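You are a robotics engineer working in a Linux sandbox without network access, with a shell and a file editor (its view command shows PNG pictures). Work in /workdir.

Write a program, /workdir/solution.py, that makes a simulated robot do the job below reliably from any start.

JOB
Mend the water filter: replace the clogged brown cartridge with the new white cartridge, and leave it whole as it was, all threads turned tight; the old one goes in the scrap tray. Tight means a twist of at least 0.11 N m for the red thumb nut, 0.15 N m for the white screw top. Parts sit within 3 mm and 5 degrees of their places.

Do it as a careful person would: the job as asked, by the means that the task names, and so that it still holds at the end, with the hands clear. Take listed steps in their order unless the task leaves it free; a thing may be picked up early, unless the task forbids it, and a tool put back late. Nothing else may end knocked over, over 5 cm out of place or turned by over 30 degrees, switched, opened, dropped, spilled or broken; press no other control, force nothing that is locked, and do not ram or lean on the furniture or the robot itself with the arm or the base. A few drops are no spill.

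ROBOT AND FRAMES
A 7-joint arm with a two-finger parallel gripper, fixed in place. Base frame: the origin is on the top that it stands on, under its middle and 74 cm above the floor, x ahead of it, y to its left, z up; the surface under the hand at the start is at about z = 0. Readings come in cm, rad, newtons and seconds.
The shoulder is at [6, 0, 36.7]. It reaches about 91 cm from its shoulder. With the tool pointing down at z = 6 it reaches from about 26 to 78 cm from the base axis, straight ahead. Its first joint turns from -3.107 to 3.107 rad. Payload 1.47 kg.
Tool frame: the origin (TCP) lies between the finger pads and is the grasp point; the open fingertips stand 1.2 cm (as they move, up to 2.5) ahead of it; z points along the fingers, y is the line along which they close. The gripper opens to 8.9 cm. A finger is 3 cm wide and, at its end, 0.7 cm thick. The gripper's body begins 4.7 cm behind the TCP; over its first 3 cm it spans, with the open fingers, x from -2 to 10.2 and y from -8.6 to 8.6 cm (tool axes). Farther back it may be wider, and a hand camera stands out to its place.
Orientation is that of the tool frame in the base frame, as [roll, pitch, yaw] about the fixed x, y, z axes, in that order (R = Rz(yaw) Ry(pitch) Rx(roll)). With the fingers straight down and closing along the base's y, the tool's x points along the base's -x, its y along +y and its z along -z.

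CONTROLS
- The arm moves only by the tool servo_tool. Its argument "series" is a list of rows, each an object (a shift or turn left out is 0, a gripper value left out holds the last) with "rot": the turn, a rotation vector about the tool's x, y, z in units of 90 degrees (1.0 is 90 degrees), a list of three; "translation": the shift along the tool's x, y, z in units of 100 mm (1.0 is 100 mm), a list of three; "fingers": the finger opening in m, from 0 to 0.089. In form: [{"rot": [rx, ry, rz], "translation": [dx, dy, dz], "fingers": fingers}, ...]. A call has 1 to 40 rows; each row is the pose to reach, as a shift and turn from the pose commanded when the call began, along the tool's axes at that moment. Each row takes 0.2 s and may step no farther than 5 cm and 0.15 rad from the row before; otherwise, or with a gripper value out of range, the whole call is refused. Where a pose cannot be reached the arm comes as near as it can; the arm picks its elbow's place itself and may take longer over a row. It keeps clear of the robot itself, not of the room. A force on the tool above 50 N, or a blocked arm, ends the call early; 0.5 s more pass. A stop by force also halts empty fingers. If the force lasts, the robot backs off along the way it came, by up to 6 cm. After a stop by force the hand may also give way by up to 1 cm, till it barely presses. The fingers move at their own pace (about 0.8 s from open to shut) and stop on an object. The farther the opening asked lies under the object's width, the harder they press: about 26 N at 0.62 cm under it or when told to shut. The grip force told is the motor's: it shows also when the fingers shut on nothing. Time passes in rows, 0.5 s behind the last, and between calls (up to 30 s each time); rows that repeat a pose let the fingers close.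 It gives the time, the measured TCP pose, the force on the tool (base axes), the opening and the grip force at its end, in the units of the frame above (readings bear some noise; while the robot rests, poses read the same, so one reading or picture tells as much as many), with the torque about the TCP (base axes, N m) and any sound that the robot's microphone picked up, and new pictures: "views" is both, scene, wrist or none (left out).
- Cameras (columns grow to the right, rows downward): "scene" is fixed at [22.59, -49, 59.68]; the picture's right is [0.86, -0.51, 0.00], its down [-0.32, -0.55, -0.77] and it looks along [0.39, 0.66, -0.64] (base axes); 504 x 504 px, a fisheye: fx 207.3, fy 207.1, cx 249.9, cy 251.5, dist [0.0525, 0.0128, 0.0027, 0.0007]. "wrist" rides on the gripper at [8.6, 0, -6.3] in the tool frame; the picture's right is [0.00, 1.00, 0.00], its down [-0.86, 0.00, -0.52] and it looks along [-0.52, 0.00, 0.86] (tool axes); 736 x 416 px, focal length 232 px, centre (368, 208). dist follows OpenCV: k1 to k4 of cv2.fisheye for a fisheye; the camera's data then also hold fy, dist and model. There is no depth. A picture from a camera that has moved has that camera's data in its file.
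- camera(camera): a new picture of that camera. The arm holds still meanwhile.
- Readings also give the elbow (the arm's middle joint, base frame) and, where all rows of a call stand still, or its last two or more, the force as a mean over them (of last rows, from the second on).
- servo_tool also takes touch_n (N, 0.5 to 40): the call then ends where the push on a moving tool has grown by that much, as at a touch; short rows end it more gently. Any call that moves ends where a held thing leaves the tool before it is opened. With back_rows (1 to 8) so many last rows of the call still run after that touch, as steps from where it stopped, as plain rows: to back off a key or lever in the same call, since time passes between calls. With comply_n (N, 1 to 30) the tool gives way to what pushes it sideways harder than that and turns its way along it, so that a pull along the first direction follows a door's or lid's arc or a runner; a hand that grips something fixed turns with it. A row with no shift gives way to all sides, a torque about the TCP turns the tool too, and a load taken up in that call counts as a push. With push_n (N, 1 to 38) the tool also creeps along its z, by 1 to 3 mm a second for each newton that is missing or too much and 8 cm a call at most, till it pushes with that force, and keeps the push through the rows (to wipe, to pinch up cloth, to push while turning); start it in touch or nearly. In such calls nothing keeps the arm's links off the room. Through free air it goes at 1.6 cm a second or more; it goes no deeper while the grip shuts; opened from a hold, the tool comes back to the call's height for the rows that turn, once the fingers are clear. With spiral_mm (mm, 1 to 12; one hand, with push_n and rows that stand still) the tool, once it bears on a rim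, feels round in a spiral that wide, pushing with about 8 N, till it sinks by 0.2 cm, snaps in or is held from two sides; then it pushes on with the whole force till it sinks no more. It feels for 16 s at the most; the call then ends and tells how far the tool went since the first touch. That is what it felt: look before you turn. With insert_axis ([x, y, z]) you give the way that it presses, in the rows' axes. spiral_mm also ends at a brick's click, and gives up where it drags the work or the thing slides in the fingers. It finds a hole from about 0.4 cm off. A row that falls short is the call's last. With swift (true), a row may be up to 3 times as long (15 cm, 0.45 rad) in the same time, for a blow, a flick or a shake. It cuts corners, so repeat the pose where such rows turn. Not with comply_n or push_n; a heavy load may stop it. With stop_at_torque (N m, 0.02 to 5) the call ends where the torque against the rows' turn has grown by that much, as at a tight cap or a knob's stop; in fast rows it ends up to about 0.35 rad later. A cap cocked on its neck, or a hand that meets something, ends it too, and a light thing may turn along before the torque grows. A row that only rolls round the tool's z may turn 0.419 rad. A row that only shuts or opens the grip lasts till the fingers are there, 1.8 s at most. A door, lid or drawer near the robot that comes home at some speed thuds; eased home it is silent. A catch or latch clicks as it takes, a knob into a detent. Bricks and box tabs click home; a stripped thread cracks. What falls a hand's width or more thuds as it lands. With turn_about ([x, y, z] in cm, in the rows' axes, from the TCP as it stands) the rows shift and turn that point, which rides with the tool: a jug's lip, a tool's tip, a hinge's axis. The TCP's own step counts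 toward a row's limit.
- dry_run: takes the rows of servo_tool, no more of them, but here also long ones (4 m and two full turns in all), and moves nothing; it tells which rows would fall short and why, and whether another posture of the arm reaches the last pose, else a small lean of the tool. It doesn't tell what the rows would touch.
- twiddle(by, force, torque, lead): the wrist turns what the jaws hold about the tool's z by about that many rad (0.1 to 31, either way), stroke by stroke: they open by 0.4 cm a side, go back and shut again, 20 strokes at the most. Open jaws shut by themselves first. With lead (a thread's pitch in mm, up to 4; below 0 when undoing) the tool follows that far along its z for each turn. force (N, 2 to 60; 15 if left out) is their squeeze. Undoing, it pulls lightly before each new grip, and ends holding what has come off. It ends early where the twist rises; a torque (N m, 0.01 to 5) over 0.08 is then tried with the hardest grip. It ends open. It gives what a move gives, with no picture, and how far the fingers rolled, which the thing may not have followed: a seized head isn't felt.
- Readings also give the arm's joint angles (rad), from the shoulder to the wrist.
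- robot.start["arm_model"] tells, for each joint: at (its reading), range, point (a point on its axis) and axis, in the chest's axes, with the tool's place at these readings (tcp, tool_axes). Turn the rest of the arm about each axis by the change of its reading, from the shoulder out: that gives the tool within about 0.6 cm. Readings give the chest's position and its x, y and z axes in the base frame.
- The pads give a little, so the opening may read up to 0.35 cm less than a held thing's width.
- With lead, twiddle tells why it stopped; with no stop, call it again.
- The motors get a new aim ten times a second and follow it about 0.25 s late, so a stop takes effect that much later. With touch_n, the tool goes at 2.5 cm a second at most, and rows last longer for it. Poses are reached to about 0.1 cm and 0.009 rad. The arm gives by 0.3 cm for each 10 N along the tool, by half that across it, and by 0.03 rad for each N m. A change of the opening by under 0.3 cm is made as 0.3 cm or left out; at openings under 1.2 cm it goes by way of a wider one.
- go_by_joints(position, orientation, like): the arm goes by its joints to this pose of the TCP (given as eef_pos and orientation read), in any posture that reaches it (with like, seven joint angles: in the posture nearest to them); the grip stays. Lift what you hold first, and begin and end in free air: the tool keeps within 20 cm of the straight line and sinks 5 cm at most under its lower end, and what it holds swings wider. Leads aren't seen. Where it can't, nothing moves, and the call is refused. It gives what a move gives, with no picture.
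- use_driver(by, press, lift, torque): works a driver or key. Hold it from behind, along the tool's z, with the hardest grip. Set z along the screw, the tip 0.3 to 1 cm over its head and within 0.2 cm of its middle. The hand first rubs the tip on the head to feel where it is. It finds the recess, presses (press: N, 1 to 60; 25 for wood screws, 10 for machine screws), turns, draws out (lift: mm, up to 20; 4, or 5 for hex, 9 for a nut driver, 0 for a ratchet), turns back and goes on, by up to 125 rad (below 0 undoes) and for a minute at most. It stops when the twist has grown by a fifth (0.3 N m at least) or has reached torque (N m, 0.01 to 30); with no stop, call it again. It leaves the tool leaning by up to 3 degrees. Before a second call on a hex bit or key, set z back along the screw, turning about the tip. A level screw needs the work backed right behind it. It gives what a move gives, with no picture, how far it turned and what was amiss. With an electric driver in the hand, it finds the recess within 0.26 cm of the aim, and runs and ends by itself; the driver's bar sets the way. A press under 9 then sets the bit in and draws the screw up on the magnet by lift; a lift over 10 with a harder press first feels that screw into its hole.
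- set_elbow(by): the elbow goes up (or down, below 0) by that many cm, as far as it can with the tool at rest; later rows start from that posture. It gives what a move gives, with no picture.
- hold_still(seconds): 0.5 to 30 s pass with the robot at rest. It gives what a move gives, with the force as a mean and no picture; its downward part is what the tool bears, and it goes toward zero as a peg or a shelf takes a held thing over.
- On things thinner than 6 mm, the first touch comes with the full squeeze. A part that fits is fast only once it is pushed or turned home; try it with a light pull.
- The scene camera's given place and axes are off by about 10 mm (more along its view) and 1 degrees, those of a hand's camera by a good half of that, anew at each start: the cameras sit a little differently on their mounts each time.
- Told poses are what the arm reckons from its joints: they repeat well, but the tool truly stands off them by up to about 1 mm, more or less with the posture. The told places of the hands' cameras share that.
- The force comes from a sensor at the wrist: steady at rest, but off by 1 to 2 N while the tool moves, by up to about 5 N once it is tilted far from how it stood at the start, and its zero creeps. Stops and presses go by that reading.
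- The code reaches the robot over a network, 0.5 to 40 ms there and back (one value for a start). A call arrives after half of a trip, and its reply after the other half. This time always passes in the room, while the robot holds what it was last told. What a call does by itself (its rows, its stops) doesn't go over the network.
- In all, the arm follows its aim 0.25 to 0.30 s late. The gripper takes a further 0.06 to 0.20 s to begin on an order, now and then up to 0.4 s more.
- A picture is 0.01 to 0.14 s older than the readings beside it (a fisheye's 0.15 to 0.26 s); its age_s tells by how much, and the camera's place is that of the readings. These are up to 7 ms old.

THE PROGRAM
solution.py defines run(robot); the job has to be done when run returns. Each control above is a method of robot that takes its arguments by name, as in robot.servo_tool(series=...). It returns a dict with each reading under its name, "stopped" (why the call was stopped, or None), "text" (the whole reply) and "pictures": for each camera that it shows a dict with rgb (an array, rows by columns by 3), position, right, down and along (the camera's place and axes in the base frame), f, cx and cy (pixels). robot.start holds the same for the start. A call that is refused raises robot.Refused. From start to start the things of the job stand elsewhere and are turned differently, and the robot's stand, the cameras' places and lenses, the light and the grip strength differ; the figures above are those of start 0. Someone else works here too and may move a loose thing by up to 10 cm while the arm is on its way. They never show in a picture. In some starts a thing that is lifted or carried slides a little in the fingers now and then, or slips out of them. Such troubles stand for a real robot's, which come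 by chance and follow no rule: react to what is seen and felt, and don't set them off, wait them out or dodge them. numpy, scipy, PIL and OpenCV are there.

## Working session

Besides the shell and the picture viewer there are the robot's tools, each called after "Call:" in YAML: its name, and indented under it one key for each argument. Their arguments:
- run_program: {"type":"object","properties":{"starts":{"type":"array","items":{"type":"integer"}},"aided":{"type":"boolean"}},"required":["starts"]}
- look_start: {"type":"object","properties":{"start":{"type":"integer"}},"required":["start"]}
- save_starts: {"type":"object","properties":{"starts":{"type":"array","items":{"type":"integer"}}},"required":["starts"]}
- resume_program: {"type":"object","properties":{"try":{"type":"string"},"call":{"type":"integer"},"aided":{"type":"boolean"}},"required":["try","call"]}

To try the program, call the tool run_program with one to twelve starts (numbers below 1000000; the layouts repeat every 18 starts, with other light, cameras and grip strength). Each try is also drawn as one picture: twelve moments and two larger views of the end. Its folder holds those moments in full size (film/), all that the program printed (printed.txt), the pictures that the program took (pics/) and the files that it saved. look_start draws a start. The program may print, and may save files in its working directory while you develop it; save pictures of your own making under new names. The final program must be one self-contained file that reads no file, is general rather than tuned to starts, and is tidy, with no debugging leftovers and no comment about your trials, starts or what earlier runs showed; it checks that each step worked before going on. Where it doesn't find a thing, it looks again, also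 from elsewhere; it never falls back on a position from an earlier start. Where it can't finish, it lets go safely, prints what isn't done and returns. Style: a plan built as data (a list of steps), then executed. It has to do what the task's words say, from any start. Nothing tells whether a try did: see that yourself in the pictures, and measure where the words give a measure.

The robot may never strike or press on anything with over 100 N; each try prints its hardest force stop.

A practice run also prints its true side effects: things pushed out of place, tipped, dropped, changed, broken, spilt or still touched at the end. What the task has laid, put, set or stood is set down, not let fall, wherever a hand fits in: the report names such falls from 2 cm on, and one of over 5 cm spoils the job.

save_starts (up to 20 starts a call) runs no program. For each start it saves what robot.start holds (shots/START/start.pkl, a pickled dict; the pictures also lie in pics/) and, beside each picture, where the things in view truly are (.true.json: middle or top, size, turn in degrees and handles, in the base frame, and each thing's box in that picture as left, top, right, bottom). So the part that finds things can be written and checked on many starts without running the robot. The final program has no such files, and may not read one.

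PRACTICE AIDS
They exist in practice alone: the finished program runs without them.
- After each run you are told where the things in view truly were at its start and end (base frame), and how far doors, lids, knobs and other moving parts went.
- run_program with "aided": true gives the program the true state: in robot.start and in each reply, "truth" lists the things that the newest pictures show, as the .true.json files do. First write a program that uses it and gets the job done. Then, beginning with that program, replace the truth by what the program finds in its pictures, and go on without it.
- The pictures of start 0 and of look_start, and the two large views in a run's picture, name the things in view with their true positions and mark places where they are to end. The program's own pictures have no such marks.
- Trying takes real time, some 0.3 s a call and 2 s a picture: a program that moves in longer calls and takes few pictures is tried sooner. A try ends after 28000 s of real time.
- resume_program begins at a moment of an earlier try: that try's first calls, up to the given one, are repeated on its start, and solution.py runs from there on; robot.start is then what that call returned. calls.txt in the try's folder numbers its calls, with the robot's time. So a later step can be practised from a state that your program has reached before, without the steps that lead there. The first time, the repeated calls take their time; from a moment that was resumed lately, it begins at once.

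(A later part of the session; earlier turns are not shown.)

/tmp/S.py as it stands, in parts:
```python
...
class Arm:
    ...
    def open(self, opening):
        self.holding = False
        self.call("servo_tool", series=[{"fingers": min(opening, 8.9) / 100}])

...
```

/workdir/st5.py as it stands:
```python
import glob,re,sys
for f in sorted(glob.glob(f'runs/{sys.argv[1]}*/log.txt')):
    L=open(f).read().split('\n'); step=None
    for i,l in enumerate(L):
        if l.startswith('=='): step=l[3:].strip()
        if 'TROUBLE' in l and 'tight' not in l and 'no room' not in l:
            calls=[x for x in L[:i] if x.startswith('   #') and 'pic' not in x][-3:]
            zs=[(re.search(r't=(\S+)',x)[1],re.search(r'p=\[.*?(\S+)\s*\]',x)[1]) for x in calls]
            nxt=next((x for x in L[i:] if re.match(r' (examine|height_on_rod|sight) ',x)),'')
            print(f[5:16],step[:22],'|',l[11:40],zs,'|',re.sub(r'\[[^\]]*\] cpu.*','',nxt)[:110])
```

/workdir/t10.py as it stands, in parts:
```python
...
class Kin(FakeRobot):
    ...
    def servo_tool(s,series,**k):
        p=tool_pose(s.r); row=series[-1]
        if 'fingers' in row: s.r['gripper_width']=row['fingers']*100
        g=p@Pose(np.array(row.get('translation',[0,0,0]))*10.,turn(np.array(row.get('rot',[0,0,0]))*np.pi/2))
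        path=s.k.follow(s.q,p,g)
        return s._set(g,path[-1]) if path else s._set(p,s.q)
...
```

```bash
cd /workdir; cat src/g_arm.py src/h_eyes.py
```

```text
# ---------------------------------------------------------------- moving

class Arm:
    """The robot's controls, with the commanded pose kept track of and each move checked."""

    def __init__(self, robot):
        self.robot, self.reply = robot, robot.start
        self.aim = self.pose
        self.holding = False

    @property
    def pose(self):
        return tool_pose(self.reply)

    @property
    def joints(self):
        return np.array(self.reply["joint angles"], float)

    @property
    def opening(self):
        return self.reply["gripper_width"]

    @property
    def gripping(self):
        return self.reply["gripper_force"] > 4

    def call(self, control, **arguments):
        """Uses a control and tells why it stopped, if it did."""
        try:
            self.reply = getattr(self.robot, control)(**arguments)
        except self.robot.Refused as refusal:
            raise Trouble(f"{control} was refused: {refusal}") from None
        if self.holding and not self.gripping:
            self.holding, self.aim = False, self.pose
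            raise Slipped("the part slipped out of the fingers")
        return self.reply["stopped"]

    def arrive(self, goal, stopped):
        self.aim = goal
        if stopped or np.linalg.norm(self.pose.p - goal.p) > 0.7 \
                or np.linalg.norm(turn_between(self.pose.R, goal.R)) > 0.05:
            self.aim = self.pose
            raise Trouble(f"the arm fell short ({stopped or 'out of reach'})")

    def slide(self, goal, step=3.0, touch=None):
        """Moves the tool in a straight line; tells whether a touch of so many newtons ended the move."""
        start = self.aim
        move = start.inverse() @ goal
        rotvec, length = Rotation.from_matrix(move.R).as_rotvec(), np.linalg.norm(move.p)
        count = int(np.ceil(max(length / step, np.linalg.norm(rotvec) / 0.12, 1)))
        if count > 40:
            return self.slide(start.toward(goal, 0.5), step, touch) or self.slide(goal, step, touch)
        rows = [{"translation": (share * move.p / 10).tolist(), "rot": (share * rotvec / (np.pi / 2)).tolist()}
                for share in np.arange(1, count + 1) / count]
        stopped = self.call("servo_tool", series=rows, **({"touch_n": touch} if touch else {}))
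        if stopped and touch:
            self.aim = start.toward(goal, (self.pose.p - start.p) @ (goal.p - start.p) / max(length ** 2, 1e-6))
            return True
        self.arrive(goal, stopped)
        return False

    def lift(self, by, step=3.0):
        self.slide(self.aim.shifted(by * UP), step)

    def feel_round(self):
        """Presses down along a small spiral; tells whether the tool sank, and else takes it back to the middle."""
        start = self.pose
        self.call("servo_tool", series=[{}] * 4, push_n=6, spiral_mm=5, insert_axis=(-UP @ start.R).tolist())
        self.aim = self.pose
        if self.aim.p[2] < start.p[2] - 0.2:
            return True
        self.slide(start.shifted(0.3 * UP))
        return False

    def swing(self, goal, joints):
        """Goes by the joints to a posture."""
        stopped = self.call("go_by_joints", position=goal.p.tolist(), like=joints.tolist(),
                            orientation=Rotation.from_matrix(goal.R).as_euler("xyz").tolist())
        self.arrive(goal, stopped)

    def open(self, opening):
        self.holding = False
        self.call("servo_tool", series=[{"fingers": min(opening, 8.9) / 100}])

    def grip(self, width):
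        """Shuts the fingers on a thing of this width; tells whether they met it."""
        self.call("servo_tool", series=[{"fingers": (width - 0.55) / 100}])
        self.holding = self.gripping and -0.4 < self.opening - width < 0.3
        return self.holding

    def twiddle(self, turns, part, torque):
        """Turns a part on its thread; gives the reply's words."""
        self.holding = False
        self.call("twiddle", by=2 * np.pi * turns, force=15 if turns > 0 else 30, torque=torque,
                  lead=float(np.copysign(part.pitch, turns)))
        self.aim = self.pose
        return self.reply["stopped"] or ""

    def look(self, camera):
        self.call("servo_tool", series=[{}], views="wrist")
        return View(self.reply, camera)


class Pilot:
    """Chooses poses and postures with room around them, and ways between them."""

    CEILING = 46
    ARM_UP = (0.0, 0.0, 1.7)  # the second to fourth joint, with the hand high over everything

    def __init__(self, arm, scene):
        self.arm, self.scene = arm, scene
        self.kinematics = Kinematics(arm.robot.start)
        self.load = np.zeros((0, 3))

    def room(self, tool, opening, posts, forearm=()):
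        balls = np.vstack([hand_balls(opening), np.pad(self.load, ((0, 0), (0, 1)))])
        centres = tool.apply(balls[:, :3])
        if (centres[:, 2] - balls[:, 3]).min() < -0.15:
            return -1.0
        return self.scene.room(np.vstack([centres, *forearm]), np.r_[balls[:, 3], [7.0] * len(forearm)], posts)

    def room_along(self, path, opening, posts):
        rooms = []
        for joints in path:
            tool, points, axes = self.kinematics.chain(joints)
            rooms.append(self.room(tool, opening, posts, [points[4] - back * axes[4] for back in (8, 16)]))
        return min(rooms)

    def rank(self, options, opening, ignore, least=0.5):
        """The options (cost, pose to work at, pose to come from) that the arm can take, with their postures."""
        posts, now, ranked = self.scene.posts(ignore), self.arm.joints, []
        for cost, work, hover in sorted(options, key=lambda option: option[0]):
            if ranked and cost > min(entry[0] for entry in ranked) - 0.4:
                break
            if min(self.room(work.toward(hover, share), opening, posts) for share in (0, 0.5, 1)) < least:
                continue
            for joints in self.kinematics.postures(hover, now)[:3]:
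                path = self.kinematics.follow(joints, hover, work)
                room = self.room_along(path, opening, posts) if path else -np.inf
                if room >= least:
                    margin = min(self.kinematics.margin(posture) for posture in path)
                    wrist = min(abs(posture[5]) for posture in path)
                    strain = 0.12 * np.abs(joints - now).sum() + abs(joints[2]) + 0.5 * max(4 - room, 0) \
                        + 5 * max(0.5 - margin, 0) + 5 * max(0.45 - wrist, 0) + 0.7 * max(abs(joints[4]) - 1.3, 0)
                    ranked.append((cost + strain, work, hover, joints))
        return sorted(ranked, key=lambda entry: entry[0])

    def ladder(self, pose, joints, posts):
        """Poses and postures on a line along which the tool can rise from a pose: straight up or else aslant."""
        offset = at_height(pose.p - self.kinematics.shoulder, 0)
        easing = unit(offset) * np.sign(45 - np.linalg.norm(offset))
        least = min(self.room_along([joints], self.arm.opening, posts) - 0.2, 0.3)
        ladders = []
        for slope in (0.0, 0.4, 0.8):
            rungs = [(pose, joints)]
            while rungs[-1][0].p[2] < self.CEILING:
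                higher = rungs[-1][0].shifted(3 * (UP + slope * easing))
                path = self.kinematics.follow(rungs[-1][1], rungs[-1][0], higher)
                if path is None or self.room_along(path[-1:], self.arm.opening, posts) < least:
                    break
                rungs.append((higher, path[-1]))
            ladders.append(rungs)
            if rungs[-1][0].p[2] > 33:
                break
        return max(ladders, key=len)

    def way(self, hover, joints):
        """The least raised pose here from which the joints can swing to a goal, and the stops on the way; or None."""
        arm, kinematics, posts = self.arm, self.kinematics, self.scene.posts()
        least = np.clip(self.room_along([arm.joints, joints], arm.opening, posts) - 0.2, 0.5, 1.5)
        floor = min(arm.aim.p[2], hover.p[2]) - 1.5
        ladders = self.ladder(arm.aim, arm.joints, posts), self.ladder(hover, joints, posts)
        for detour, height in product((False, True), np.arange(floor, self.CEILING + 3, 3)):
            (up, first), (over, last) = (min(rungs, key=lambda rung: abs(rung[0].p[2] - height)) for rungs in ladders)
            corners = [first] + [np.r_[end[0], self.ARM_UP, end[4:]] for end in (first, last) if detour] + [last]
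            path = self.steps(corners, 0.12, 1)
            if min(kinematics.chain(posture)[0].p[2] for posture in path) > floor \
                    and self.room_along(path, arm.opening, posts) >= least:
                stops = self.steps(corners, 1.2, np.inf)[:-1]
                return up, [(kinematics.chain(stop)[0], stop) for stop in stops] + [(over, last)]
        return None

    @staticmethod
    def steps(corners, size, norm):
        """Postures along straight joint moves between the corners, in steps of no more than this size."""
        counts = [int(np.linalg.norm(end - start, norm) / size) + 1 for start, end in zip(corners, corners[1:])]
        return np.vstack([np.linspace(start, end, count + 1)[1:] for start, end, count in zip(corners, corners[1:], counts)])

    def travel(self, hover, joints):
        """Takes the tool to a pose, in this posture; tells whether it got there."""
        arm, way = self.arm, self.way(hover, joints)
        if way is None:
            return False
        up, stops = way
        try:
            if up.p[2] > arm.aim.p[2] + 0.1:
                arm.slide(up)
            for pose, posture in stops:
                arm.swing(pose, posture)
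            if arm.aim.p[2] > hover.p[2] + 0.1:
                arm.slide(hover)
        except Slipped:
            raise
        except Trouble:
            return False
        return True

    def approach(self, options, ignore=(), least=0.5):
        """Takes the tool to the best option's pose to come from, and gives its pose to work at, or None."""
        for _ in range(4):
            ranked = self.rank(options, self.arm.opening, ignore, least)[:3]
            if not ranked:
                break
            for _, work, hover, joints in ranked:
                if self.travel(hover, joints):
                    return work
                options = [option for option in options if option[1] is not work]
        return None

    def can_slide(self, goal):
        path = self.kinematics.follow(self.arm.joints, self.arm.aim, goal)
        return path is not None and self.room_along(path, self.arm.opening, self.scene.posts(["rod"])) > 0.3

    def rise(self, height):
        """Lifts the tool straight up to this height, or as far as the arm can."""
        arm = self.arm
        for z in np.arange(height, arm.aim.p[2] + 0.1, -2):
            if self.kinematics.follow(arm.joints, arm.aim, arm.aim.raised_to(z)):
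                arm.slide(arm.aim.raised_to(z))
                return

    def visit(self, poses):
        """Takes the tool to the best of these poses; tells whether it got there."""
        return self.approach([(0.0, pose, pose) for pose in poses]) is not None


# ---------------------------------------------------------------- finding things

ALONG_TABLE = 0.5 * np.eye(6)[:2]
ANY_WAY = np.diag([0.5, 0.5, 0.5, 0.15, 0.15, 0.15])


def stances(part, place):
    """The ways that a part may rest at a place: standing, propped on an edge, or on its side."""
    radius, half = part.shape.radius, part.shape.height / 2
    ways = [(0.0, 0.0, half + floor) for floor in (0.0, 0.8)]
    ways += [(0.27, heading, half + 0.55) for heading in np.arange(6) * np.pi / 3]
    if half > 0.8:
        ways += [(np.pi / 2, heading, radius) for heading in np.arange(12) * np.pi / 6]
    if part is NUT:
        ways.append((np.pi, 0.0, half))
    turns = [(turn(tilt * level(heading)), z) for tilt, heading, z in ways]
    return [Pose(at_height(place, z) - half * R[:, 2], R) for R, z in turns]


class Eyes:
    """Looks at things with the hand camera and keeps the scene up to date."""

    SURVEY_HEIGHT = 42.0
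    # cost, slant of the line of sight, lean of the hand, added distance
    CLOSE_VIEWS = ((0, 0.47, 0.0, 0), (1.5, 0.7, 0.3, 0), (1.5, 0.0, -0.2, 0), (2, 0.47, 0.0, 7), (2.5, 0.85, 0.6, 0),
                   (3, 0.0, -0.5, 4))

    def __init__(self, arm, scene, pilot):
        self.arm, self.scene, self.pilot = arm, scene, pilot
        self.camera = Camera()
        self.shoulder = pilot.kinematics.shoulder
        self.mount = arm.pose.local(arm.reply["pictures"]["wrist"]["position"])

    def look(self):
        view = self.arm.look(self.camera)
        if len(self.pilot.load):
            view.in_the_way.append(view.tool.apply(self.pilot.load))
        return view

    def views_from(self, *choices):
        """A picture from one pose out of each choice that the arm can reach."""
        return [self.look() for poses in choices if self.pilot.visit(poses)]

    def from_above(self, place, height, heading):
        """Poses from which the camera looks straight down on a place."""
        return [Pose(at_height(place - 5 * level(heading + turned), height), hand_axes(heading + turned, -0.4))
                for turned in (0.0, 0.5, -0.5)]

    def high_views(self, spots):
        """Pictures from high up, at these (azimuth, distance, heading) about the shoulder."""
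        return self.views_from(*(self.from_above(self.shoulder + distance * level(azimuth), self.SURVEY_HEIGHT,
                                                 azimuth + heading) for azimuth, distance, heading in spots))

    def survey(self):
        """Finds the filter, calibrates the camera on it, maps the table and finds the tray and the new cartridge."""
        scene = self.scene
        self.pilot.rise(self.SURVEY_HEIGHT)
        scene.table = scene.filter = scene.tray = None
        views, azimuth = [], bearing(self.arm.pose.p - self.shoulder)
        for offsets in ((0.5, 0.0, -0.5), (-1.0, 1.0), (1.6, -1.6), (-2.2, 2.2)):
            views += self.high_views([(azimuth + offset, 47, 0.6) for offset in offsets])
            self.camera.learn_colours(views)
            scene.filter = self.spot_filter(views)
            if scene.filter is not None:
                break
        else:
            raise Trouble("the filter was not found")
        azimuth = bearing(scene.filter - self.shoulder)
        views += self.high_views([(azimuth - 0.55, 48, 1.0), (azimuth, 55, 2.2), (azimuth + 0.55, 48, 3.4)])
        scene.chart(views)
        views += self.calibrate()
        table = Table(views)
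        trays = table.peaks(table.island("orange", 1.5, (0, 6), (9.5, 11.5)), 0.2, 9)
        if not trays:
            raise Trouble("the scrap tray was not found")
        scene.tray = trays[0]
        scene.chart(views)
        score = table.island("white", 4.4, (0, 1.5), (4, 6)) * (apart(table.cells, scene.filter) > 8.5)
        for place in table.peaks(score, 0.03, 6):
            close = self.close_views(NEW, place, 2)
            if self.examine(NEW, place, close):
                scene.chart(views + close)
                return
        raise Trouble("the white cartridge was not found")

    @staticmethod
    def spot_filter(views):
        table = Table(views)
        for place in table.peaks(table.island("white", 1.5, (4.5, 6.5), (8.5, 10.5)), 0.1, 9):
            for view in sorted(views, key=lambda view: apart(view.eye.p, place))[:2]:
                guess = search([view], WHOLE_FILTER, [upright(place)], square(3, 0.25))[0]
                pose, support = fit_pose([view], WHOLE_FILTER, guess, np.eye(6)[:3])
                if support > 0.6:
                    return at_height(pose.p, 0)
        return None

    def calibrate(self):
        """Finds how the camera sits on its mount from pictures of the filter, taken all round."""
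        place = self.scene.filter
        azimuth = bearing(place - self.shoulder)
        spots = [(0, 27, 0.0, [heading]) for heading in (-0.8, -2.4, 2.4, 0.8)] \
            + [(0, 21.5, 0.0, (0.8, 2.4)), (-6, 28, -0.4, (0.8, 2.4)), (10, 27, 0.5, (1.6, 2.4, -1.6, -2.4, 0.4))]
        views = self.views_from(*([Pose(at_height(place + back * level(azimuth + heading), height),
                                        hand_axes(azimuth + heading, lean)) for heading in headings]
                                  for back, height, lean, headings in spots))
        if len(views) < 5:
            raise Trouble("the filter could not be looked at from all sides")
        for shape, reaches in ((Shape(BASE), (16, 10, 6)), (WHOLE_FILTER, (8, 5, 3, 2, 1.5))):
            def seen_as(values, view):
                error = self.camera.error.nudged(values[2:] * [0.5, 0.5, 0.5, 0.01, 0.01, 0.01])
                return (view.told @ error).inverse() @ upright(place + at_height(values, 0))

            values, support = fit_outline(views, shape, seen_as, 8, reaches)
            self.camera.error = self.camera.error.nudged(values[2:] * [0.5, 0.5, 0.5, 0.01, 0.01, 0.01])
            place = place + at_height(values, 0)
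        if support < 0.65:
            self.camera.error = upright(np.zeros(3))
            raise Trouble("the pictures of the filter do not agree")
        self.scene.filter = place
        return views

    def find_base(self, view, within=1.2):
        """The place of the filter's base in a picture, near where it was, or None."""
        stacked = sum((part.on_rod(height) for part, height in self.scene.stack.items()), ())
        base = Shape(BASE, screens=tuple((radius + 0.15, bottom, top) for radius, bottom, top in stacked))
        tiles = [upright(self.scene.filter + shift) for shift in square(max(within - 2, 0), 4)]
        pose, support = max((fit_pose([view], base, guess, ALONG_TABLE)
                             for guess in search([view], base, tiles, square(min(within, 2), 0.15))),
                            key=lambda fit: fit[1])
        return pose.p if support > 0.6 else None

    def hunt_filter(self):
        """Finds the filter anew, from above."""
        for height, heading in ((32, 1.6), (38, 3.1), (42, -1.6)):
            place = self.scene.filter
            for view in self.views_from(self.from_above(place, height, bearing(place - self.shoulder) + heading)):
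                place = self.find_base(view, within=14)
                if place is not None:
                    self.scene.filter = place
                    return
        raise Trouble("the filter was not found again")

    def height_on_rod(self, view, part, lowest, highest):
        """How high a part sits on the rod, or None if it isn't seen there."""
        shape = Shape(part.shape.cylinders[1:] if part in (COVER, NUT) else part.shape.cylinders)
        poses = [upright(at_height(self.scene.filter, z)) for z in np.arange(lowest, highest + 0.1, 0.2)]
        fits = [fit_pose([view], shape, guess, np.diag([0.05, 0.05, 0.3, 0, 0, 0])[:3], (3, 2))
                for guess in search([view], shape, poses, square(0.1, 0.1))]
        pose, support = max(fits, key=lambda fit: fit[1])
        return pose.p[2] if support > 0.6 and view.has_colour(part, pose) else None

    def clings(self, view, part, lift):
        """Tells whether a part has come up with the lift of the one above it, or is seen on its seat; else None."""
        radius, seat = part.shape.cylinders[0][0], at_height(self.scene.filter, part.seat)
        front = seat + ring(radius, bearing(view.eye.p - seat) + np.linspace(-0.5, 0.5, 9))
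        if look_up(view.colour(part.colour), view.project(np.vstack([front + z * UP for z in (0.45, 0.7, 0.9)]))).mean() > 0.4:
            return False
        rim = Shape(((radius, 0.0, 0.02),), screens=((radius, 0.0, part.shape.height),))
        field = view.edge_field(1.0)
        seated, raised = (view.likeness(field, rim, upright(seat + by * UP), square(0.2, 0.05)).max() for by in (0.0, lift))
        return True if raised > 0.42 else False if seated > raised + 0.3 else None

    def close_views(self, part, place, count):
        """Pictures of a part on the table from close by, each from another side."""
        middle, distance = at_height(place, part.shape.height / 2), max(part.shape.height, part.width) + 14
        views = []
        for _ in range(count):
            options = []
            for cost, slant, lean, farther in self.CLOSE_VIEWS:
                for heading in HEADINGS:
                    ray, R = np.sin(slant) * level(heading) + np.cos(slant) * UP, hand_axes(heading, lean)
                    pose = Pose(middle + (distance + farther) * ray - R @ self.mount, R)
                    alike = max([ray @ unit(view.eye.p - middle) for view in views], default=0)
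                    options.append((cost + 40 * max(alike - 0.8, 0), pose, pose))
            if self.pilot.approach(options) is not None:
                views.append(self.look())
        return views

    def accept(self, part, fits, views):
        """Notes the best of these fits as a loose part's pose, if it has the part's colour and is no other part."""
        scene = self.scene
        for pose, support in sorted(fits, key=lambda fit: -fit[1]):
            middle = pose.apply(part.shape.height / 2 * UP)
            if support > 0.62 and any(view.has_colour(part, pose) for view in views) \
                    and all(np.linalg.norm(scene.middle(other) - middle) > 1.5 for other in scene.loose if other is not part):
                scene.loose[part] = pose
                return True
        return False

    def examine(self, part, place, views):
        """Looks in close pictures for a part that may rest in any way at a place; tells whether it is there."""
        guesses = search(views, part.shape, stances(part, place), square(2.6, 0.2), 5) if views else []
        return self.accept(part, [fit_pose(views, part.shape, guess, ANY_WAY, (6, 4, 2.5, 2)) for guess in guesses], views)

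    def sight(self, part):
        """Checks that a part still rests as it did, and finds its place exactly."""
        views = self.close_views(part, self.scene.middle(part), 1)
        guesses = search(views, part.shape, [self.scene.loose[part]], square(2, 0.1)) if views else []
        return self.accept(part, [fit_pose(views, part.shape, guess, ALONG_TABLE) for guess in guesses], views)

    def views_around(self, place, height):
        """Three pictures from above, from around a place or as near to it as the arm gets."""
        azimuth = bearing(place - self.shoulder)
        spot = self.shoulder + np.clip(apart(place, self.shoulder), 32, 58) * level(azimuth)
        return self.views_from(*(self.from_above(spot + 7 * level(azimuth + side), height, azimuth + side)
                                 for side in (0.8, 2.9, -1.3)))

    def hunt(self, part, hint):
        """Searches the table for a part, farther and farther around the hint."""
        scene, views = self.scene, []
        scene.loose.pop(part, None)
        for height, radius in ((32, 20), (42, 70)):
            views += self.views_around(hint, height)
            table = Table(views)
            middle = min(part.shape.height, part.width) / 2
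            share = table.share(part.colour, middle) * (1 - table.share("wood", middle)) \
                * (table.count(None, [middle])[..., 0] > 1.5)
            score = table.round_mean(share, 0, 1.5) ** 2 * (1 - table.round_mean(share, part.width, part.width + 2))
            score *= (apart(table.cells, hint) < radius) & (scene.table.room[..., 1] > 1)
            for x, y, size, _ in scene.posts(["tray"]):
                score[apart(table.cells, np.array([x, y])) < size] = 0
            if any(self.examine(part, place, self.close_views(part, place, 2)) for place in table.peaks(score, 0.1, 6)):
                return
        raise Trouble(f"the {part.name} was not found")

    def sight_tray(self, views, within=14):
        """Finds the tray, of which the pictures may show a part only, near where it was; tells whether it is there."""
        table = Table(views)
        seen = np.minimum(table.count(None, [TRAY_RIM])[..., 0], 1)
        layer = (seen * (2 * table.share("shiny orange", TRAY_RIM) - 1)).astype(np.float32)
        offsets = box_corners(np.arange(-10, 11), np.arange(-10, 11), [0])
        outlines = [np.abs(offsets @ turn(heading * UP)).max(1).reshape(21, 21) for heading in np.arange(9) * np.pi / 18]
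        area = np.max([cv2.filter2D(layer, -1, np.clip(TRAY_HALF + 0.5 - outline, 0, 1)) for outline in outlines], axis=0)
        area *= apart(table.cells, self.scene.tray) < within
        if area.max() > 35:
            self.scene.tray = table.cells.reshape(-1, 3)[area.argmax()]
        return area.max() > 35

    def find_hold(self, view, part, hold):
        """The pose of the held part in the tool's frame, or None where the picture doesn't show it well."""
        hidden, view.in_the_way = view.in_the_way, []
        x, y, z = view.tool.R.T
        pivot = view.tool.apply(fingertip(part.width) * UP - 1.0 * UP)
        pose = view.tool @ hold
        poses = [Pose(pivot + R @ (pose.p - pivot), R @ pose.R) for R in (turn(a * y) for a in np.arange(-12, 13) * 0.06)]
        freedoms = np.array([np.r_[0.3 * x, 0, 0, 0], np.r_[0.3 * z, 0, 0, 0], np.r_[0.05 * y, 0, 0, 0],
                             np.r_[0, 0, 0, 0.03 * y]])
        guesses = [pose] + search([view], part.shape, poses, square(1.2, 0.1)[:, :2] @ [x, z])
        fits = [fit_pose([view], part.shape, guess, freedoms, (5, 3, 2)) for guess in guesses]
        view.in_the_way = hidden
        pose, support = max(fits, key=lambda fit: fit[1])
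        if support < fits[0][1] + 0.06:
            pose, support = fits[0]
        return view.tool.inverse() @ pose if support > 0.6 else None
```

```bash
cd /workdir; cat x_head.py; echo ------; cat x7.py; echo -----; cat build.sh; sed -n 378,386p runs/033_start85/calls.txt | cut -c1-400; python3 st5.py '03' | tail -40
```

```text
def run(robot):
    arm = Arm(robot); arm.holding = False
    def tell(tag):
        r = robot.servo_tool(series=[{}], views="wrist"); arm.reply = r
        T = {t["name"]: t for t in r["truth"]}
        print(tag, r["time_s"], "z", r["eef_pos"][2], "F", r["contact_force"], r["ft_torque"], [(n[:4], *T[n]["centre"], T[n]["tilt"], T[n]["yaw"]) for n in NAMES if n in T])
    experiment(robot, arm, tell)
------
NAMES = ("white screw top", "water filter base", "blue spacer", "pressure plate")
def experiment(robot, arm, tell):
    tell("begin")
    for k in range(3):
        r = arm.reply = robot.servo_tool(series=[{}] * 4, push_n=6, spiral_mm=5, insert_axis=(-UP @ arm.pose.R).tolist())
        print(" | ".join(x for x in r["text"].split("\n") if not x.startswith(("truth", "chest", "joint", "elbow", "orient", "gripper", "ft_", "contact"))))
        tell("after")
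-----
#!/bin/sh
# build.sh [dev ["step title to stop at"]]
cat src/*.py > solution.py
if [ "$1" = dev ]; then cat devlog.py >> solution.py; [ -n "$2" ] && echo "STOP_AT = '$2'" >> solution.py; fi
python3 -c "import ast;ast.parse(open('solution.py').read())" && wc -l solution.py
378 1085.5 s servo_tool
379 1087.1 s servo_tool
380 1087.8 s servo_tool
381 1089.5 s servo_tool
382 1090.7 s servo_tool
383 1092.2 s servo_tool
384 1092.9 s servo_tool
385 1094.4 s go_by_joints
386 1095.2 s servo_tool
032_start69 fit the spacer | the blue spacer was not gripp [('725.4', '2.87'), ('726.5', '2.86'), ('727.7', '8.44')] |  sight blue spacer False true=(array([ 16.8, -44.5,   0.6]), 0) 
032_start69 fit the carbon block | the part slipped out of the f [('811.1', '3.75'), ('812.6', '8.72'), ('815.0', '29.35')] |  examine carbon block True [ 37.37 -12.05   1.49] mytilt=0.3 err=[-0.03 -0.05 -0.01] tilt=0 
032_start69 fit the pressure plate | the part slipped out of the f [('886.0', '2.47'), ('887.7', '2.48'), ('888.5', '3.05')] |  examine pressure plate True [  5.96 -57.15   0.53] mytilt=0.6 err=[-0.04 -0.05 -0.07] tilt=0 
032_start71 fit the white cartridg | the part slipped out of the f [('612.5', '5.5'), ('613.2', '6.04'), ('614.6', '10.19')] |  examine white cartridge True [ 33.98 -54.4    2.6 ] mytilt=15.3 err=[ 0.08 -0.   -0.  ] tilt=16 
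032_start72 fit the spacer | the part slipped out of the f [('675.2', '2.91'), ('675.9', '3.5'), ('677.5', '8.45')] |  examine blue spacer True [38.67 -0.76  0.56] mytilt=0.9 err=[-0.03  0.04 -0.04] tilt=0 
032_start73 take off the pressure  | the part slipped out of the f [('564.4', '14.05'), ('568.5', '21.05'), ('570.8', '16.18')] |  examine pressure plate True [41.51 39.88  0.55] mytilt=0.3 err=[ 0.01 -0.02 -0.05] tilt=0 
032_start74 screw the top tight | the white screw top is not on [('3355.9', '19.21'), ('3357.5', '18.49'), ('3399.8', '18.64')] |  height_on_rod white screw top None seat=15.5 true=(array([ 41.4, -29.6,   0.9]), 0) 
032_start77 take off the carbon bl | the carbon block was not grip [('579.2', '21.79'), ('584.2', '10.52'), ('585.4', '10.5')] |  height_on_rod carbon block None seat=7.3 true=(array([27.5, -7.5,  1.5]), 180) 
033_start82 take off the pressure  | the part slipped out of the f [('497.2', '12.74'), ('498.9', '12.74'), ('500.4', '13.96')] |  height_on_rod pressure plate 10.294337409673663 seat=10.3 true=(array([ 30.4, -45.8,  10.8]), 0) 
033_start85 put the brown cartridg | the part slipped out of the f [('669.1', '6.75'), ('670.7', '6.76'), ('672.6', '10.4')] |  height_on_rod brown cartridge 2.162134834010936 seat=2.2 true=(array([ 30.2, -47.8,   4.2]), 0) 
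033_start85 fit the cover | the part slipped out of the f [('1087.1', '11.02'), ('1087.8', '11.58'), ('1089.5', '18.02')] |  examine cover False true=(array([ 36. ,  94.8, -70.4]), 90) 
033_start85 fit the cover | the cover was not found [('1226.8', '24.57'), ('1230.0', '24.74'), ('1231.6', '24.55')] |  examine cover False true=(array([ 36. ,  94.8, -70.4]), 90) 
033_start85 fit the cover | the cover was not found [('1350.9', '24.59'), ('1353.3', '24.65'), ('1354.9', '24.57')] |  examine cover False true=(array([ 36. ,  94.8, -70.4]), 90) 
033_start85 fit the cover | the cover was not found [('1507.2', '32.83'), ('1508.9', '24.28'), ('1511.5', '24.26')] |  examine cover False true=(array([ 36. ,  94.8, -70.4]), 90) 
033_start85 fit the cover | the cover was not found [('1667.8', '42.73'), ('1670.3', '37.91'), ('1670.3', '37.91')] |  examine cover False true=(array([ 36. ,  94.8, -70.4]), 90) 
033_start85 fit the cover | the cover was not found [('1804.7', '30.19'), ('1805.8', '24.23'), ('1808.4', '24.25')] | 
033_start86 fit the spacer | the blue spacer was not gripp [('693.8', '2.91'), ('695.0', '2.91'), ('696.1', '8.38')] |  sight blue spacer False true=(array([56. , 53.1,  0.6]), 0) 
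033_start89 fit the spacer | the blue spacer was not gripp [('707.8', '2.89'), ('708.9', '2.89'), ('710.2', '8.43')] |  sight blue spacer False true=(array([52.4, 14.1,  0.6]), 0) 
033_start90 fit the spacer | the blue spacer was not gripp [('703.8', '2.88'), ('705.0', '2.88'), ('706.1', '8.44')] |  sight blue spacer False true=(array([42.2, -1.2,  0.6]), 0) 
```

```bash
cd /workdir; cat src/a_head.py src/b_geom.py src/c_kin.py src/d_things.py
```

```text
"""Replace the clogged cartridge of the water filter.

The filter is a stack of parts on an upright rod.  The program surveys the table with the hand camera,
takes the stack off part by part, swaps the cartridge and builds the stack up again.  Parts low on the
rod are held with a leaning hand, so that the rod passes beside the gripper's body.
Lengths are in cm, angles in rad, forces in N and twists in N m.
"""
from dataclasses import dataclass, replace
from itertools import product

import cv2
import numpy as np
from scipy import ndimage
from scipy.optimize import least_squares
from scipy.spatial.transform import Rotation

UP = np.array([0.0, 0.0, 1.0])
HEADINGS = np.arange(20) * np.pi / 10


# ---------------------------------------------------------------- geometry

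class Trouble(Exception):
    """A step could not be done."""


class Slipped(Trouble):
    """The held part has left the fingers."""


def unit(v):
    v = np.asarray(v, float)
    return v / np.maximum(np.linalg.norm(v, axis=-1, keepdims=True), 1e-12)


def turn(rotvec):
    return cv2.Rodrigues(np.asarray(rotvec, float))[0]


def turn_between(start, end):
    """The rotation vector, in the outer frame, that takes one orientation to another."""
    return Rotation.from_matrix(end @ start.T).as_rotvec()


def tilt_to(axis):
    """The least rotation that takes the vertical to this axis."""
    normal = np.cross(UP, axis)
    if np.linalg.norm(normal) < 1e-9:
        return np.eye(3) if axis[2] > 0 else turn([np.pi, 0, 0])
    return turn(unit(normal) * np.arctan2(np.linalg.norm(normal), axis[2]))


def level(heading):
    return np.array([np.cos(heading), np.sin(heading), 0.0])


def bearing(vector):
    return np.arctan2(vector[1], vector[0])


def apart(one, other):
    """The level distance between two places."""
    return np.linalg.norm(np.asarray(one)[..., :2] - other[:2], axis=-1)


def ring(radius, angles):
    return radius * np.column_stack([np.cos(angles), np.sin(angles), np.zeros(len(angles))])


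def at_height(point, z):
    return np.array([point[0], point[1], z])


def hand_axes(heading, lean=0.0):
    """Tool axes, fingers down, the camera's side toward the heading and the hand leaning that way."""
    x = level(heading)
    return np.column_stack([x, np.cross(-UP, x), -UP]) @ turn([0, -lean, 0])


@dataclass
class Pose:
    p: np.ndarray
    R: np.ndarray

    def apply(self, points):
        return np.asarray(points) @ self.R.T + self.p

    def local(self, points):
        return (np.asarray(points) - self.p) @ self.R

    def __matmul__(self, other):
        return Pose(self.apply(other.p), self.R @ other.R)

    def inverse(self):
        return Pose(-self.p @ self.R, self.R.T)

    def shifted(self, shift):
        return Pose(self.p + shift, self.R)

    def nudged(self, twist):
        return Pose(self.p + twist[:3], turn(twist[3:]) @ self.R)

    def raised_to(self, z):
        return Pose(at_height(self.p, z), self.R)

    def toward(self, other, share):
        return Pose(self.p + share * (other.p - self.p), turn(share * turn_between(self.R, other.R)) @ self.R)


def alike(one, other, shift=0.45, angle=0.07):
    """Tells whether two poses of a round part differ by little."""
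    return np.linalg.norm(one.p - other.p) < shift and one.R[:, 2] @ other.R[:, 2] > np.cos(angle)


def upright(place, heading=0.0):
    return Pose(np.array(place, float), turn(heading * UP))


# ---------------------------------------------------------------- the arm's kinematics

class Kinematics:
    """Forward and inverse kinematics from the arm model that the robot tells."""

    def __init__(self, start):
        model = start["arm_model"]
        chest = Pose(np.array(start["chest position"], float), np.array(start["chest axes"], float).T)
        self.rest = np.array(model["at"], float)
        self.low, self.high = np.array(model["range"], float).T
        self.points = chest.apply(model["point"])
        self.axes = unit(np.array(model["axis"], float) @ chest.R.T)
        self.tool = Pose(chest.apply(model["tcp"]), Rotation.from_euler("xyz", start["orientation"]).as_matrix())
        self.shoulder = self.points[0]

    def chain(self, joints):
        """The tool's pose, and a point and the axis of each joint."""
        R, t = np.eye(3), np.zeros(3)
        points, axes = np.empty((7, 3)), np.empty((7, 3))
        for i, change in enumerate(joints - self.rest):
            points[i], axes[i] = R @ self.points[i] + t, R @ self.axes[i]
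            R = R @ turn(self.axes[i] * change)
            t = points[i] - R @ self.points[i]
        return Pose(R @ self.tool.p + t, R @ self.tool.R), points, axes

    def solve(self, goal, joints, rounds=40):
        """Joint angles near the given ones that reach the goal, or None."""
        joints = np.array(joints, float)
        for _ in range(rounds):
            tool, points, axes = self.chain(joints)
            error = np.r_[(goal.p - tool.p) / 30, turn_between(tool.R, goal.R)]
            size = np.linalg.norm(error)
            if size < 1e-3:
                return joints
            jacobian = np.vstack([np.cross(axes, tool.p - points).T / 30, axes.T])
            step = jacobian.T @ np.linalg.solve(jacobian @ jacobian.T + (1e-4 + 0.02 * size) * np.eye(6), error)
            joints += step * min(1.0, 0.5 / np.abs(step).max())
        return None

    def margin(self, joints):
        """How far the posture is from the joints' ends, a stretched elbow and an upper arm that leans far back."""
        return min((joints - self.low).min(), (self.high - joints).min(), joints[3] - 0.55, joints[1] + 0.8)

    def postures(self, goal, near):
        """Elbow-up postures that reach the goal, the nearest to the given one first."""
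        offset = goal.p - 24 * goal.R[:, 2] - self.shoulder
        azimuth = np.arctan2(offset[1], offset[0])
        roll = np.pi + azimuth - np.arctan2(goal.R[1, 1], goal.R[0, 1]) - np.pi / 2
        seeds = [near] + [[azimuth, 0.1, 0.0, 2.1, wrist, bend, roll - wrist]
                          for wrist, bend in ((0, 0.8), (1.4, 0.8), (-1.4, 0.8), (0, -0.6), (2.4, 0.8), (-2.4, 0.8))]
        found = []
        for seed in seeds:
            joints = self.solve(goal, seed)
            if joints is None:
                continue
            joints[::2] = (joints[::2] + np.pi) % (2 * np.pi) - np.pi
            if self.margin(joints) > 0.12 and abs(joints[2]) < 1.3 \
                    and all(np.abs(joints - other).max() > 0.4 for other in found):
                found.append(joints)
        return sorted(found, key=lambda joints: np.abs(joints - near).sum() + 3 * abs(joints[2]))

    def follow(self, joints, start, end):
        """The postures along a straight move of the tool, or None where it can't be followed."""
        count = int(max(np.linalg.norm(end.p - start.p) / 3, np.linalg.norm(turn_between(start.R, end.R)) / 0.2)) + 1
        path = [joints]
        for share in np.arange(1, count + 1) / count:
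            joints = self.solve(start.toward(end, share), joints, 12)
            if joints is None or self.margin(joints) < 0.1 or np.abs(joints - path[-1]).max() > 0.45:
                return None
            path.append(joints)
        return path


# ---------------------------------------------------------------- the filter's parts

@dataclass(frozen=True)
class Shape:
    """A stack of coaxial cylinders (radius, bottom, top) with a hole; screens only hide what is behind them."""
    cylinders: tuple
    hole: float = 0.0
    screens: tuple = ()

    @property
    def radius(self):
        return max(radius for radius, _, _ in self.cylinders)

    @property
    def height(self):
        return max(top for _, _, top in self.cylinders)

    def hull(self, margin=0.0):
        """Points around the shape."""
        angles = np.arange(12) * np.pi / 6
        return np.vstack([ring(self.radius + margin, angles) + z * UP for z in (-margin, self.height + margin)])

    def hides(self, points, eye):
        """Which of these points the shape hides from the eye."""
        ray = eye - points
        rise = np.where(np.abs(ray[:, 2]) < 1e-6, 1e-6, ray[:, 2])
        nearest = -(points[:, :2] * ray[:, :2]).sum(1) / np.maximum((ray[:, :2] ** 2).sum(1), 1e-9)
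        hidden = np.zeros(len(points), bool)
        for radius, bottom, top in self.cylinders + self.screens:
            first, last = np.clip(np.sort([(bottom + 0.01 - points[:, 2]) / rise,
                                           (top - 0.01 - points[:, 2]) / rise], axis=0), 0, 1)
            closest = points[:, :2] + np.clip(nearest, first, last)[:, None] * ray[:, :2]
            hidden |= (last > first) & (np.linalg.norm(closest, axis=1) < radius - 0.002)
        return hidden

    def outline(self, eye, spacing):
        """Points and tangents of the edges that the eye sees, in the shape's own frame."""
        points, tangents = [], []
        rims = [(radius, z) for radius, bottom, top in self.cylinders for z in (bottom, top)]
        rims = [(radius, z) for radius, z in rims
                if not any(z == other_z and 0 < other - radius < 0.15 for other, other_z in rims)]
        if self.hole:
            rims += [(self.hole, 0.0), (self.hole, self.height)]
        for radius, z in rims:
            angles = np.linspace(0, 2 * np.pi, int(np.clip(2 * np.pi * radius / spacing, 8, 120)), endpoint=False)
            points.append(ring(radius, angles) + z * UP)
            tangents.append(ring(1.0, angles + np.pi / 2))
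        for radius, bottom, top in self.cylinders:
            if np.hypot(eye[0], eye[1]) > radius:
                half = np.arccos(radius / np.hypot(eye[0], eye[1]))
                heights = np.arange(bottom + spacing / 2, top, spacing)
                for side in ring(radius, np.arctan2(eye[1], eye[0]) + np.array([-half, half])):
                    points.append(side + heights[:, None] * UP)
                    tangents.append(np.tile(UP, (len(heights), 1)))
        points, tangents = np.vstack(points), np.vstack(tangents)
        seen = ~self.hides(points, eye)
        return points[seen], tangents[seen]


@dataclass(frozen=True)
class Part:
    name: str
    colour: str
    shape: Shape
    seat: float  # height of its bottom in the whole filter
    grip: float  # height of the tool point over its bottom
    lean: float = 0.0
    mouth: float = 0.0  # height over its bottom at which the rod enters its hole
    pitch: float = 0.0  # of its thread, in mm
    travel: float = 0.0  # how far its thread draws it down
    twist: float = 0.0  # to which it is turned tight

    @property
    def width(self):
        return 2 * self.shape.radius

    def on_rod(self, height):
        return tuple((radius, height + bottom, height + top) for radius, bottom, top in self.shape.cylinders)

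    def grasp(self, heading):
        """The tool's pose in the part's frame."""
        back = 0.0 if not self.lean else 0.25 if self.width > 4 else 2.75 - self.shape.radius
        return Pose(self.grip * UP + back * level(heading), hand_axes(heading, self.lean))


LEAN = np.radians(38)
ROD_TIP = 16.6
TRAY_FLOOR, TRAY_RIM, TRAY_HALF = 0.4, 3.0, 6.5
BASE = ((7.2, 0.0, 1.5), (4.1, 1.5, 2.5))
CARTRIDGE = Shape(((2.5, 0.0, 0.3), (2.42, 0.3, 3.7), (2.5, 3.7, 4.0)), 0.45)
OLD = Part("brown cartridge", "brown", CARTRIDGE, seat=2.2, grip=4.6, lean=LEAN)
NEW = Part("white cartridge", "pale", CARTRIDGE, seat=2.2, grip=4.6, lean=LEAN)
SPACER = Part("blue spacer", "blue", Shape(((2.2, 0.0, 1.1),), 0.45), seat=6.2, grip=2.9, lean=LEAN)
CARBON = Part("carbon block", "dark", Shape(((2.5, 0.0, 3.0),), 0.45), seat=7.3, grip=3.2, lean=LEAN)
PLATE = Part("pressure plate", "grey", Shape(((2.7, 0.0, 1.1),), 0.45), seat=10.3, grip=2.45)
NUT = Part("red thumb nut", "red", Shape(((0.8, 0.0, 0.7), (1.5, 0.7, 1.9)), 0.4), seat=11.4, grip=2.8,
           pitch=1.25, travel=0.9, twist=0.22)
COVER = Part("cover", "grey", Shape(((3.6, 0.0, 11.9), (1.7, 11.9, 13.3)), 0.4), seat=2.2, grip=11.0, mouth=11.6)
TOP = Part("white screw top", "pale", Shape(((1.8, 0.0, 1.8),)), seat=15.5, grip=2.6,
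           pitch=1.0, travel=0.4, twist=0.26)
EITHER_WAY_UP = (OLD, NEW, SPACER, CARBON, PLATE)
WHOLE_FILTER = Shape(BASE + ((3.6, 2.5, 14.1), (1.7, 14.1, 15.5)) + TOP.on_rod(TOP.seat))
```

```bash
cd /workdir; cat > x8.py <<'E'
def experiment(robot, arm, tell):
    from PIL import Image
    def show(tag, r):
        T = {t["name"]: t for t in r.get("truth", [])}
        print(tag, r["time_s"], r["eef_pos"], r["gripper_width"], r["stopped"], [(n, T[n]["centre"], T[n]["tilt"]) for n in T if "cover" in n], [l for l in r["text"].split("\n") if "heard" in l])
    rows = [{"translation": [0, 0, -0.64 * k / 5]} for k in range(1, 6)]
    r = robot.servo_tool(series=rows, views="both"); show("lift", r)
    for k in range(8):
        r = robot.camera(camera="scene"); show(k, r)
        r = robot.hold_still(seconds=0.5); show("h", r)
NAMES = ()
E
cat src/*.py x_head.py x8.py > solution.py
```

```text
(no output)
```

Call:
resume_program:
  try: "033_start85"
  call: 380
  aided: true

```text
start 85: the program crashed; ended at 1090 s after 2 calls; force stops 0; side effects: filter cover on the floor; picture: runs/034_start85/film.png
truly, at the start (base frame, cm): water filter base middle [30.0, -47.7, 8.3], turned 70.0 degrees; new white cartridge middle [30.7, -71.0, 2.8], turned -103.0 degrees; blue spacer middle [30.0, -47.7, 6.7], turned 70.0 degrees; carbon block middle [30.0, -47.7, 8.8], turned 70.0 degrees; pressure plate middle [30.0, -47.7, 10.8], turned 70.0 degrees; filter cover middle [30.0, -47.7, 8.9], turned 70.0 degrees; red thumb nut middle [30.0, -47.7, 12.3], turned 70.0 degrees; white screw top middle [30.0, -47.7, 16.4], turned 70.0 degrees; clogged brown cartridge middle [30.0, -47.7, 4.2], turned 70.0 degrees; filter scrap top [29.9, -19.2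, 0.4], turned 111.0 degrees; scrap tray middle [29.9, -19.2, 1.5], turned 111.0 degrees; napkin middle [26.5, 3.8, 1.7], its own corners [[27.2, 0.6, 0.1], [18.5, 3.4, 0.1], [26.0, -3.7, 2.7], [38.4, -1.4, 0.2]], 25% lying open
truly, at the end (base frame, cm): water filter base middle [30.0, -47.7, 8.3], turned 70.0 degrees; new white cartridge middle [30.1, -47.7, 4.2], turned -157.0 degrees; blue spacer middle [30.2, -47.7, 6.7], turned 70.0 degrees; carbon block middle [30.0, -47.7, 8.8], turned 126.0 degrees; pressure plate middle [30.1, -47.7, 10.8], turned 159.0 degrees; filter cover middle [40.1, -17.0, 5.3], turned 93.0 degrees; red thumb nut middle [30.0, -47.7, 12.3], turned 96.0 degrees; white screw top middle [44.1, -37.0, 0.9], turned 121.0 degrees; clogged brown cartridge middle [29.5, -19.0, 2.4], turned 83.0 degrees; filter scrap top [28.7, -19.3, 0.4], turned 108.0 degrees; scrap tray middle [28.7, -19.3, 1.5], turned 108.0 degrees; napkin middle [26.5, 3.8, 1.7], its own corners [[27.2, 0.6, 0.1], [18.5, 3.4, 0.1], [26.0, -3.7, 2.7], [38.4, -1.4, 0.2]], 25% lying open
lift 1089.5 [50.0, -21.03, 18.02] 6.52 stopped in row 5: the held thing left the tool; the commanded pose is now the measured one [('filter cover', [40.0, -17.5, 5.4], 75)] []
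Traceback (most recent call last):
  File "solution.py", line 1543, in run
    experiment(robot, arm, tell)
    ~~~~~~~~~~^^^^^^^^^^^^^^^^^^
  File "solution.py", line 1552, in experiment
    r = robot.camera(camera="scene"); show(k, r)
                                      ~~~~^^^^^^
  File "solution.py", line 1548, in show
    print(tag, r["time_s"], r["eef_pos"], r["gripper_width"], r["stopped"], [(n, T[n]["centre"], T[n]["tilt"]) for n in T if "cover" in n], [l for l in r["text"].split("\n") if "heard" in l])
               ~^^^^^^^^^^
KeyError: 'time_s'
```

```bash
cd /workdir; ./build.sh dev; ls runs/034_start85/pics runs/034_start85/film | head -30; python3 - <<'E'
from PIL import Image
import glob
fs=sorted(glob.glob('runs/034_start85/pics/*.png'))[-2:]
print(fs)
ims=[Image.open(f).convert('RGB') for f in fs]
W=sum(i.width for i in ims);H=max(i.height for i in ims)
o=Image.new('RGB',(W,H));x=0
for i in ims:o.paste(i,(x,0));x+=i.width
o.save('v/a.png')
E
```

```text
1609 solution.py
runs/034_start85/film:
00_0s.png
01_24s.png
02_41s.png
03_67s.png
04_149s.png
05_243s.png
06_412s.png
07_530s.png
08_657s.png
09_816s.png
10_993s.png
11_1090s.png

runs/034_start85/pics:
419_scene.json
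419_scene.png
419_wrist.json
419_wrist.png
420_scene.json
420_scene.png
['runs/034_start85/pics/419_wrist.png', 'runs/034_start85/pics/420_scene.png']
```

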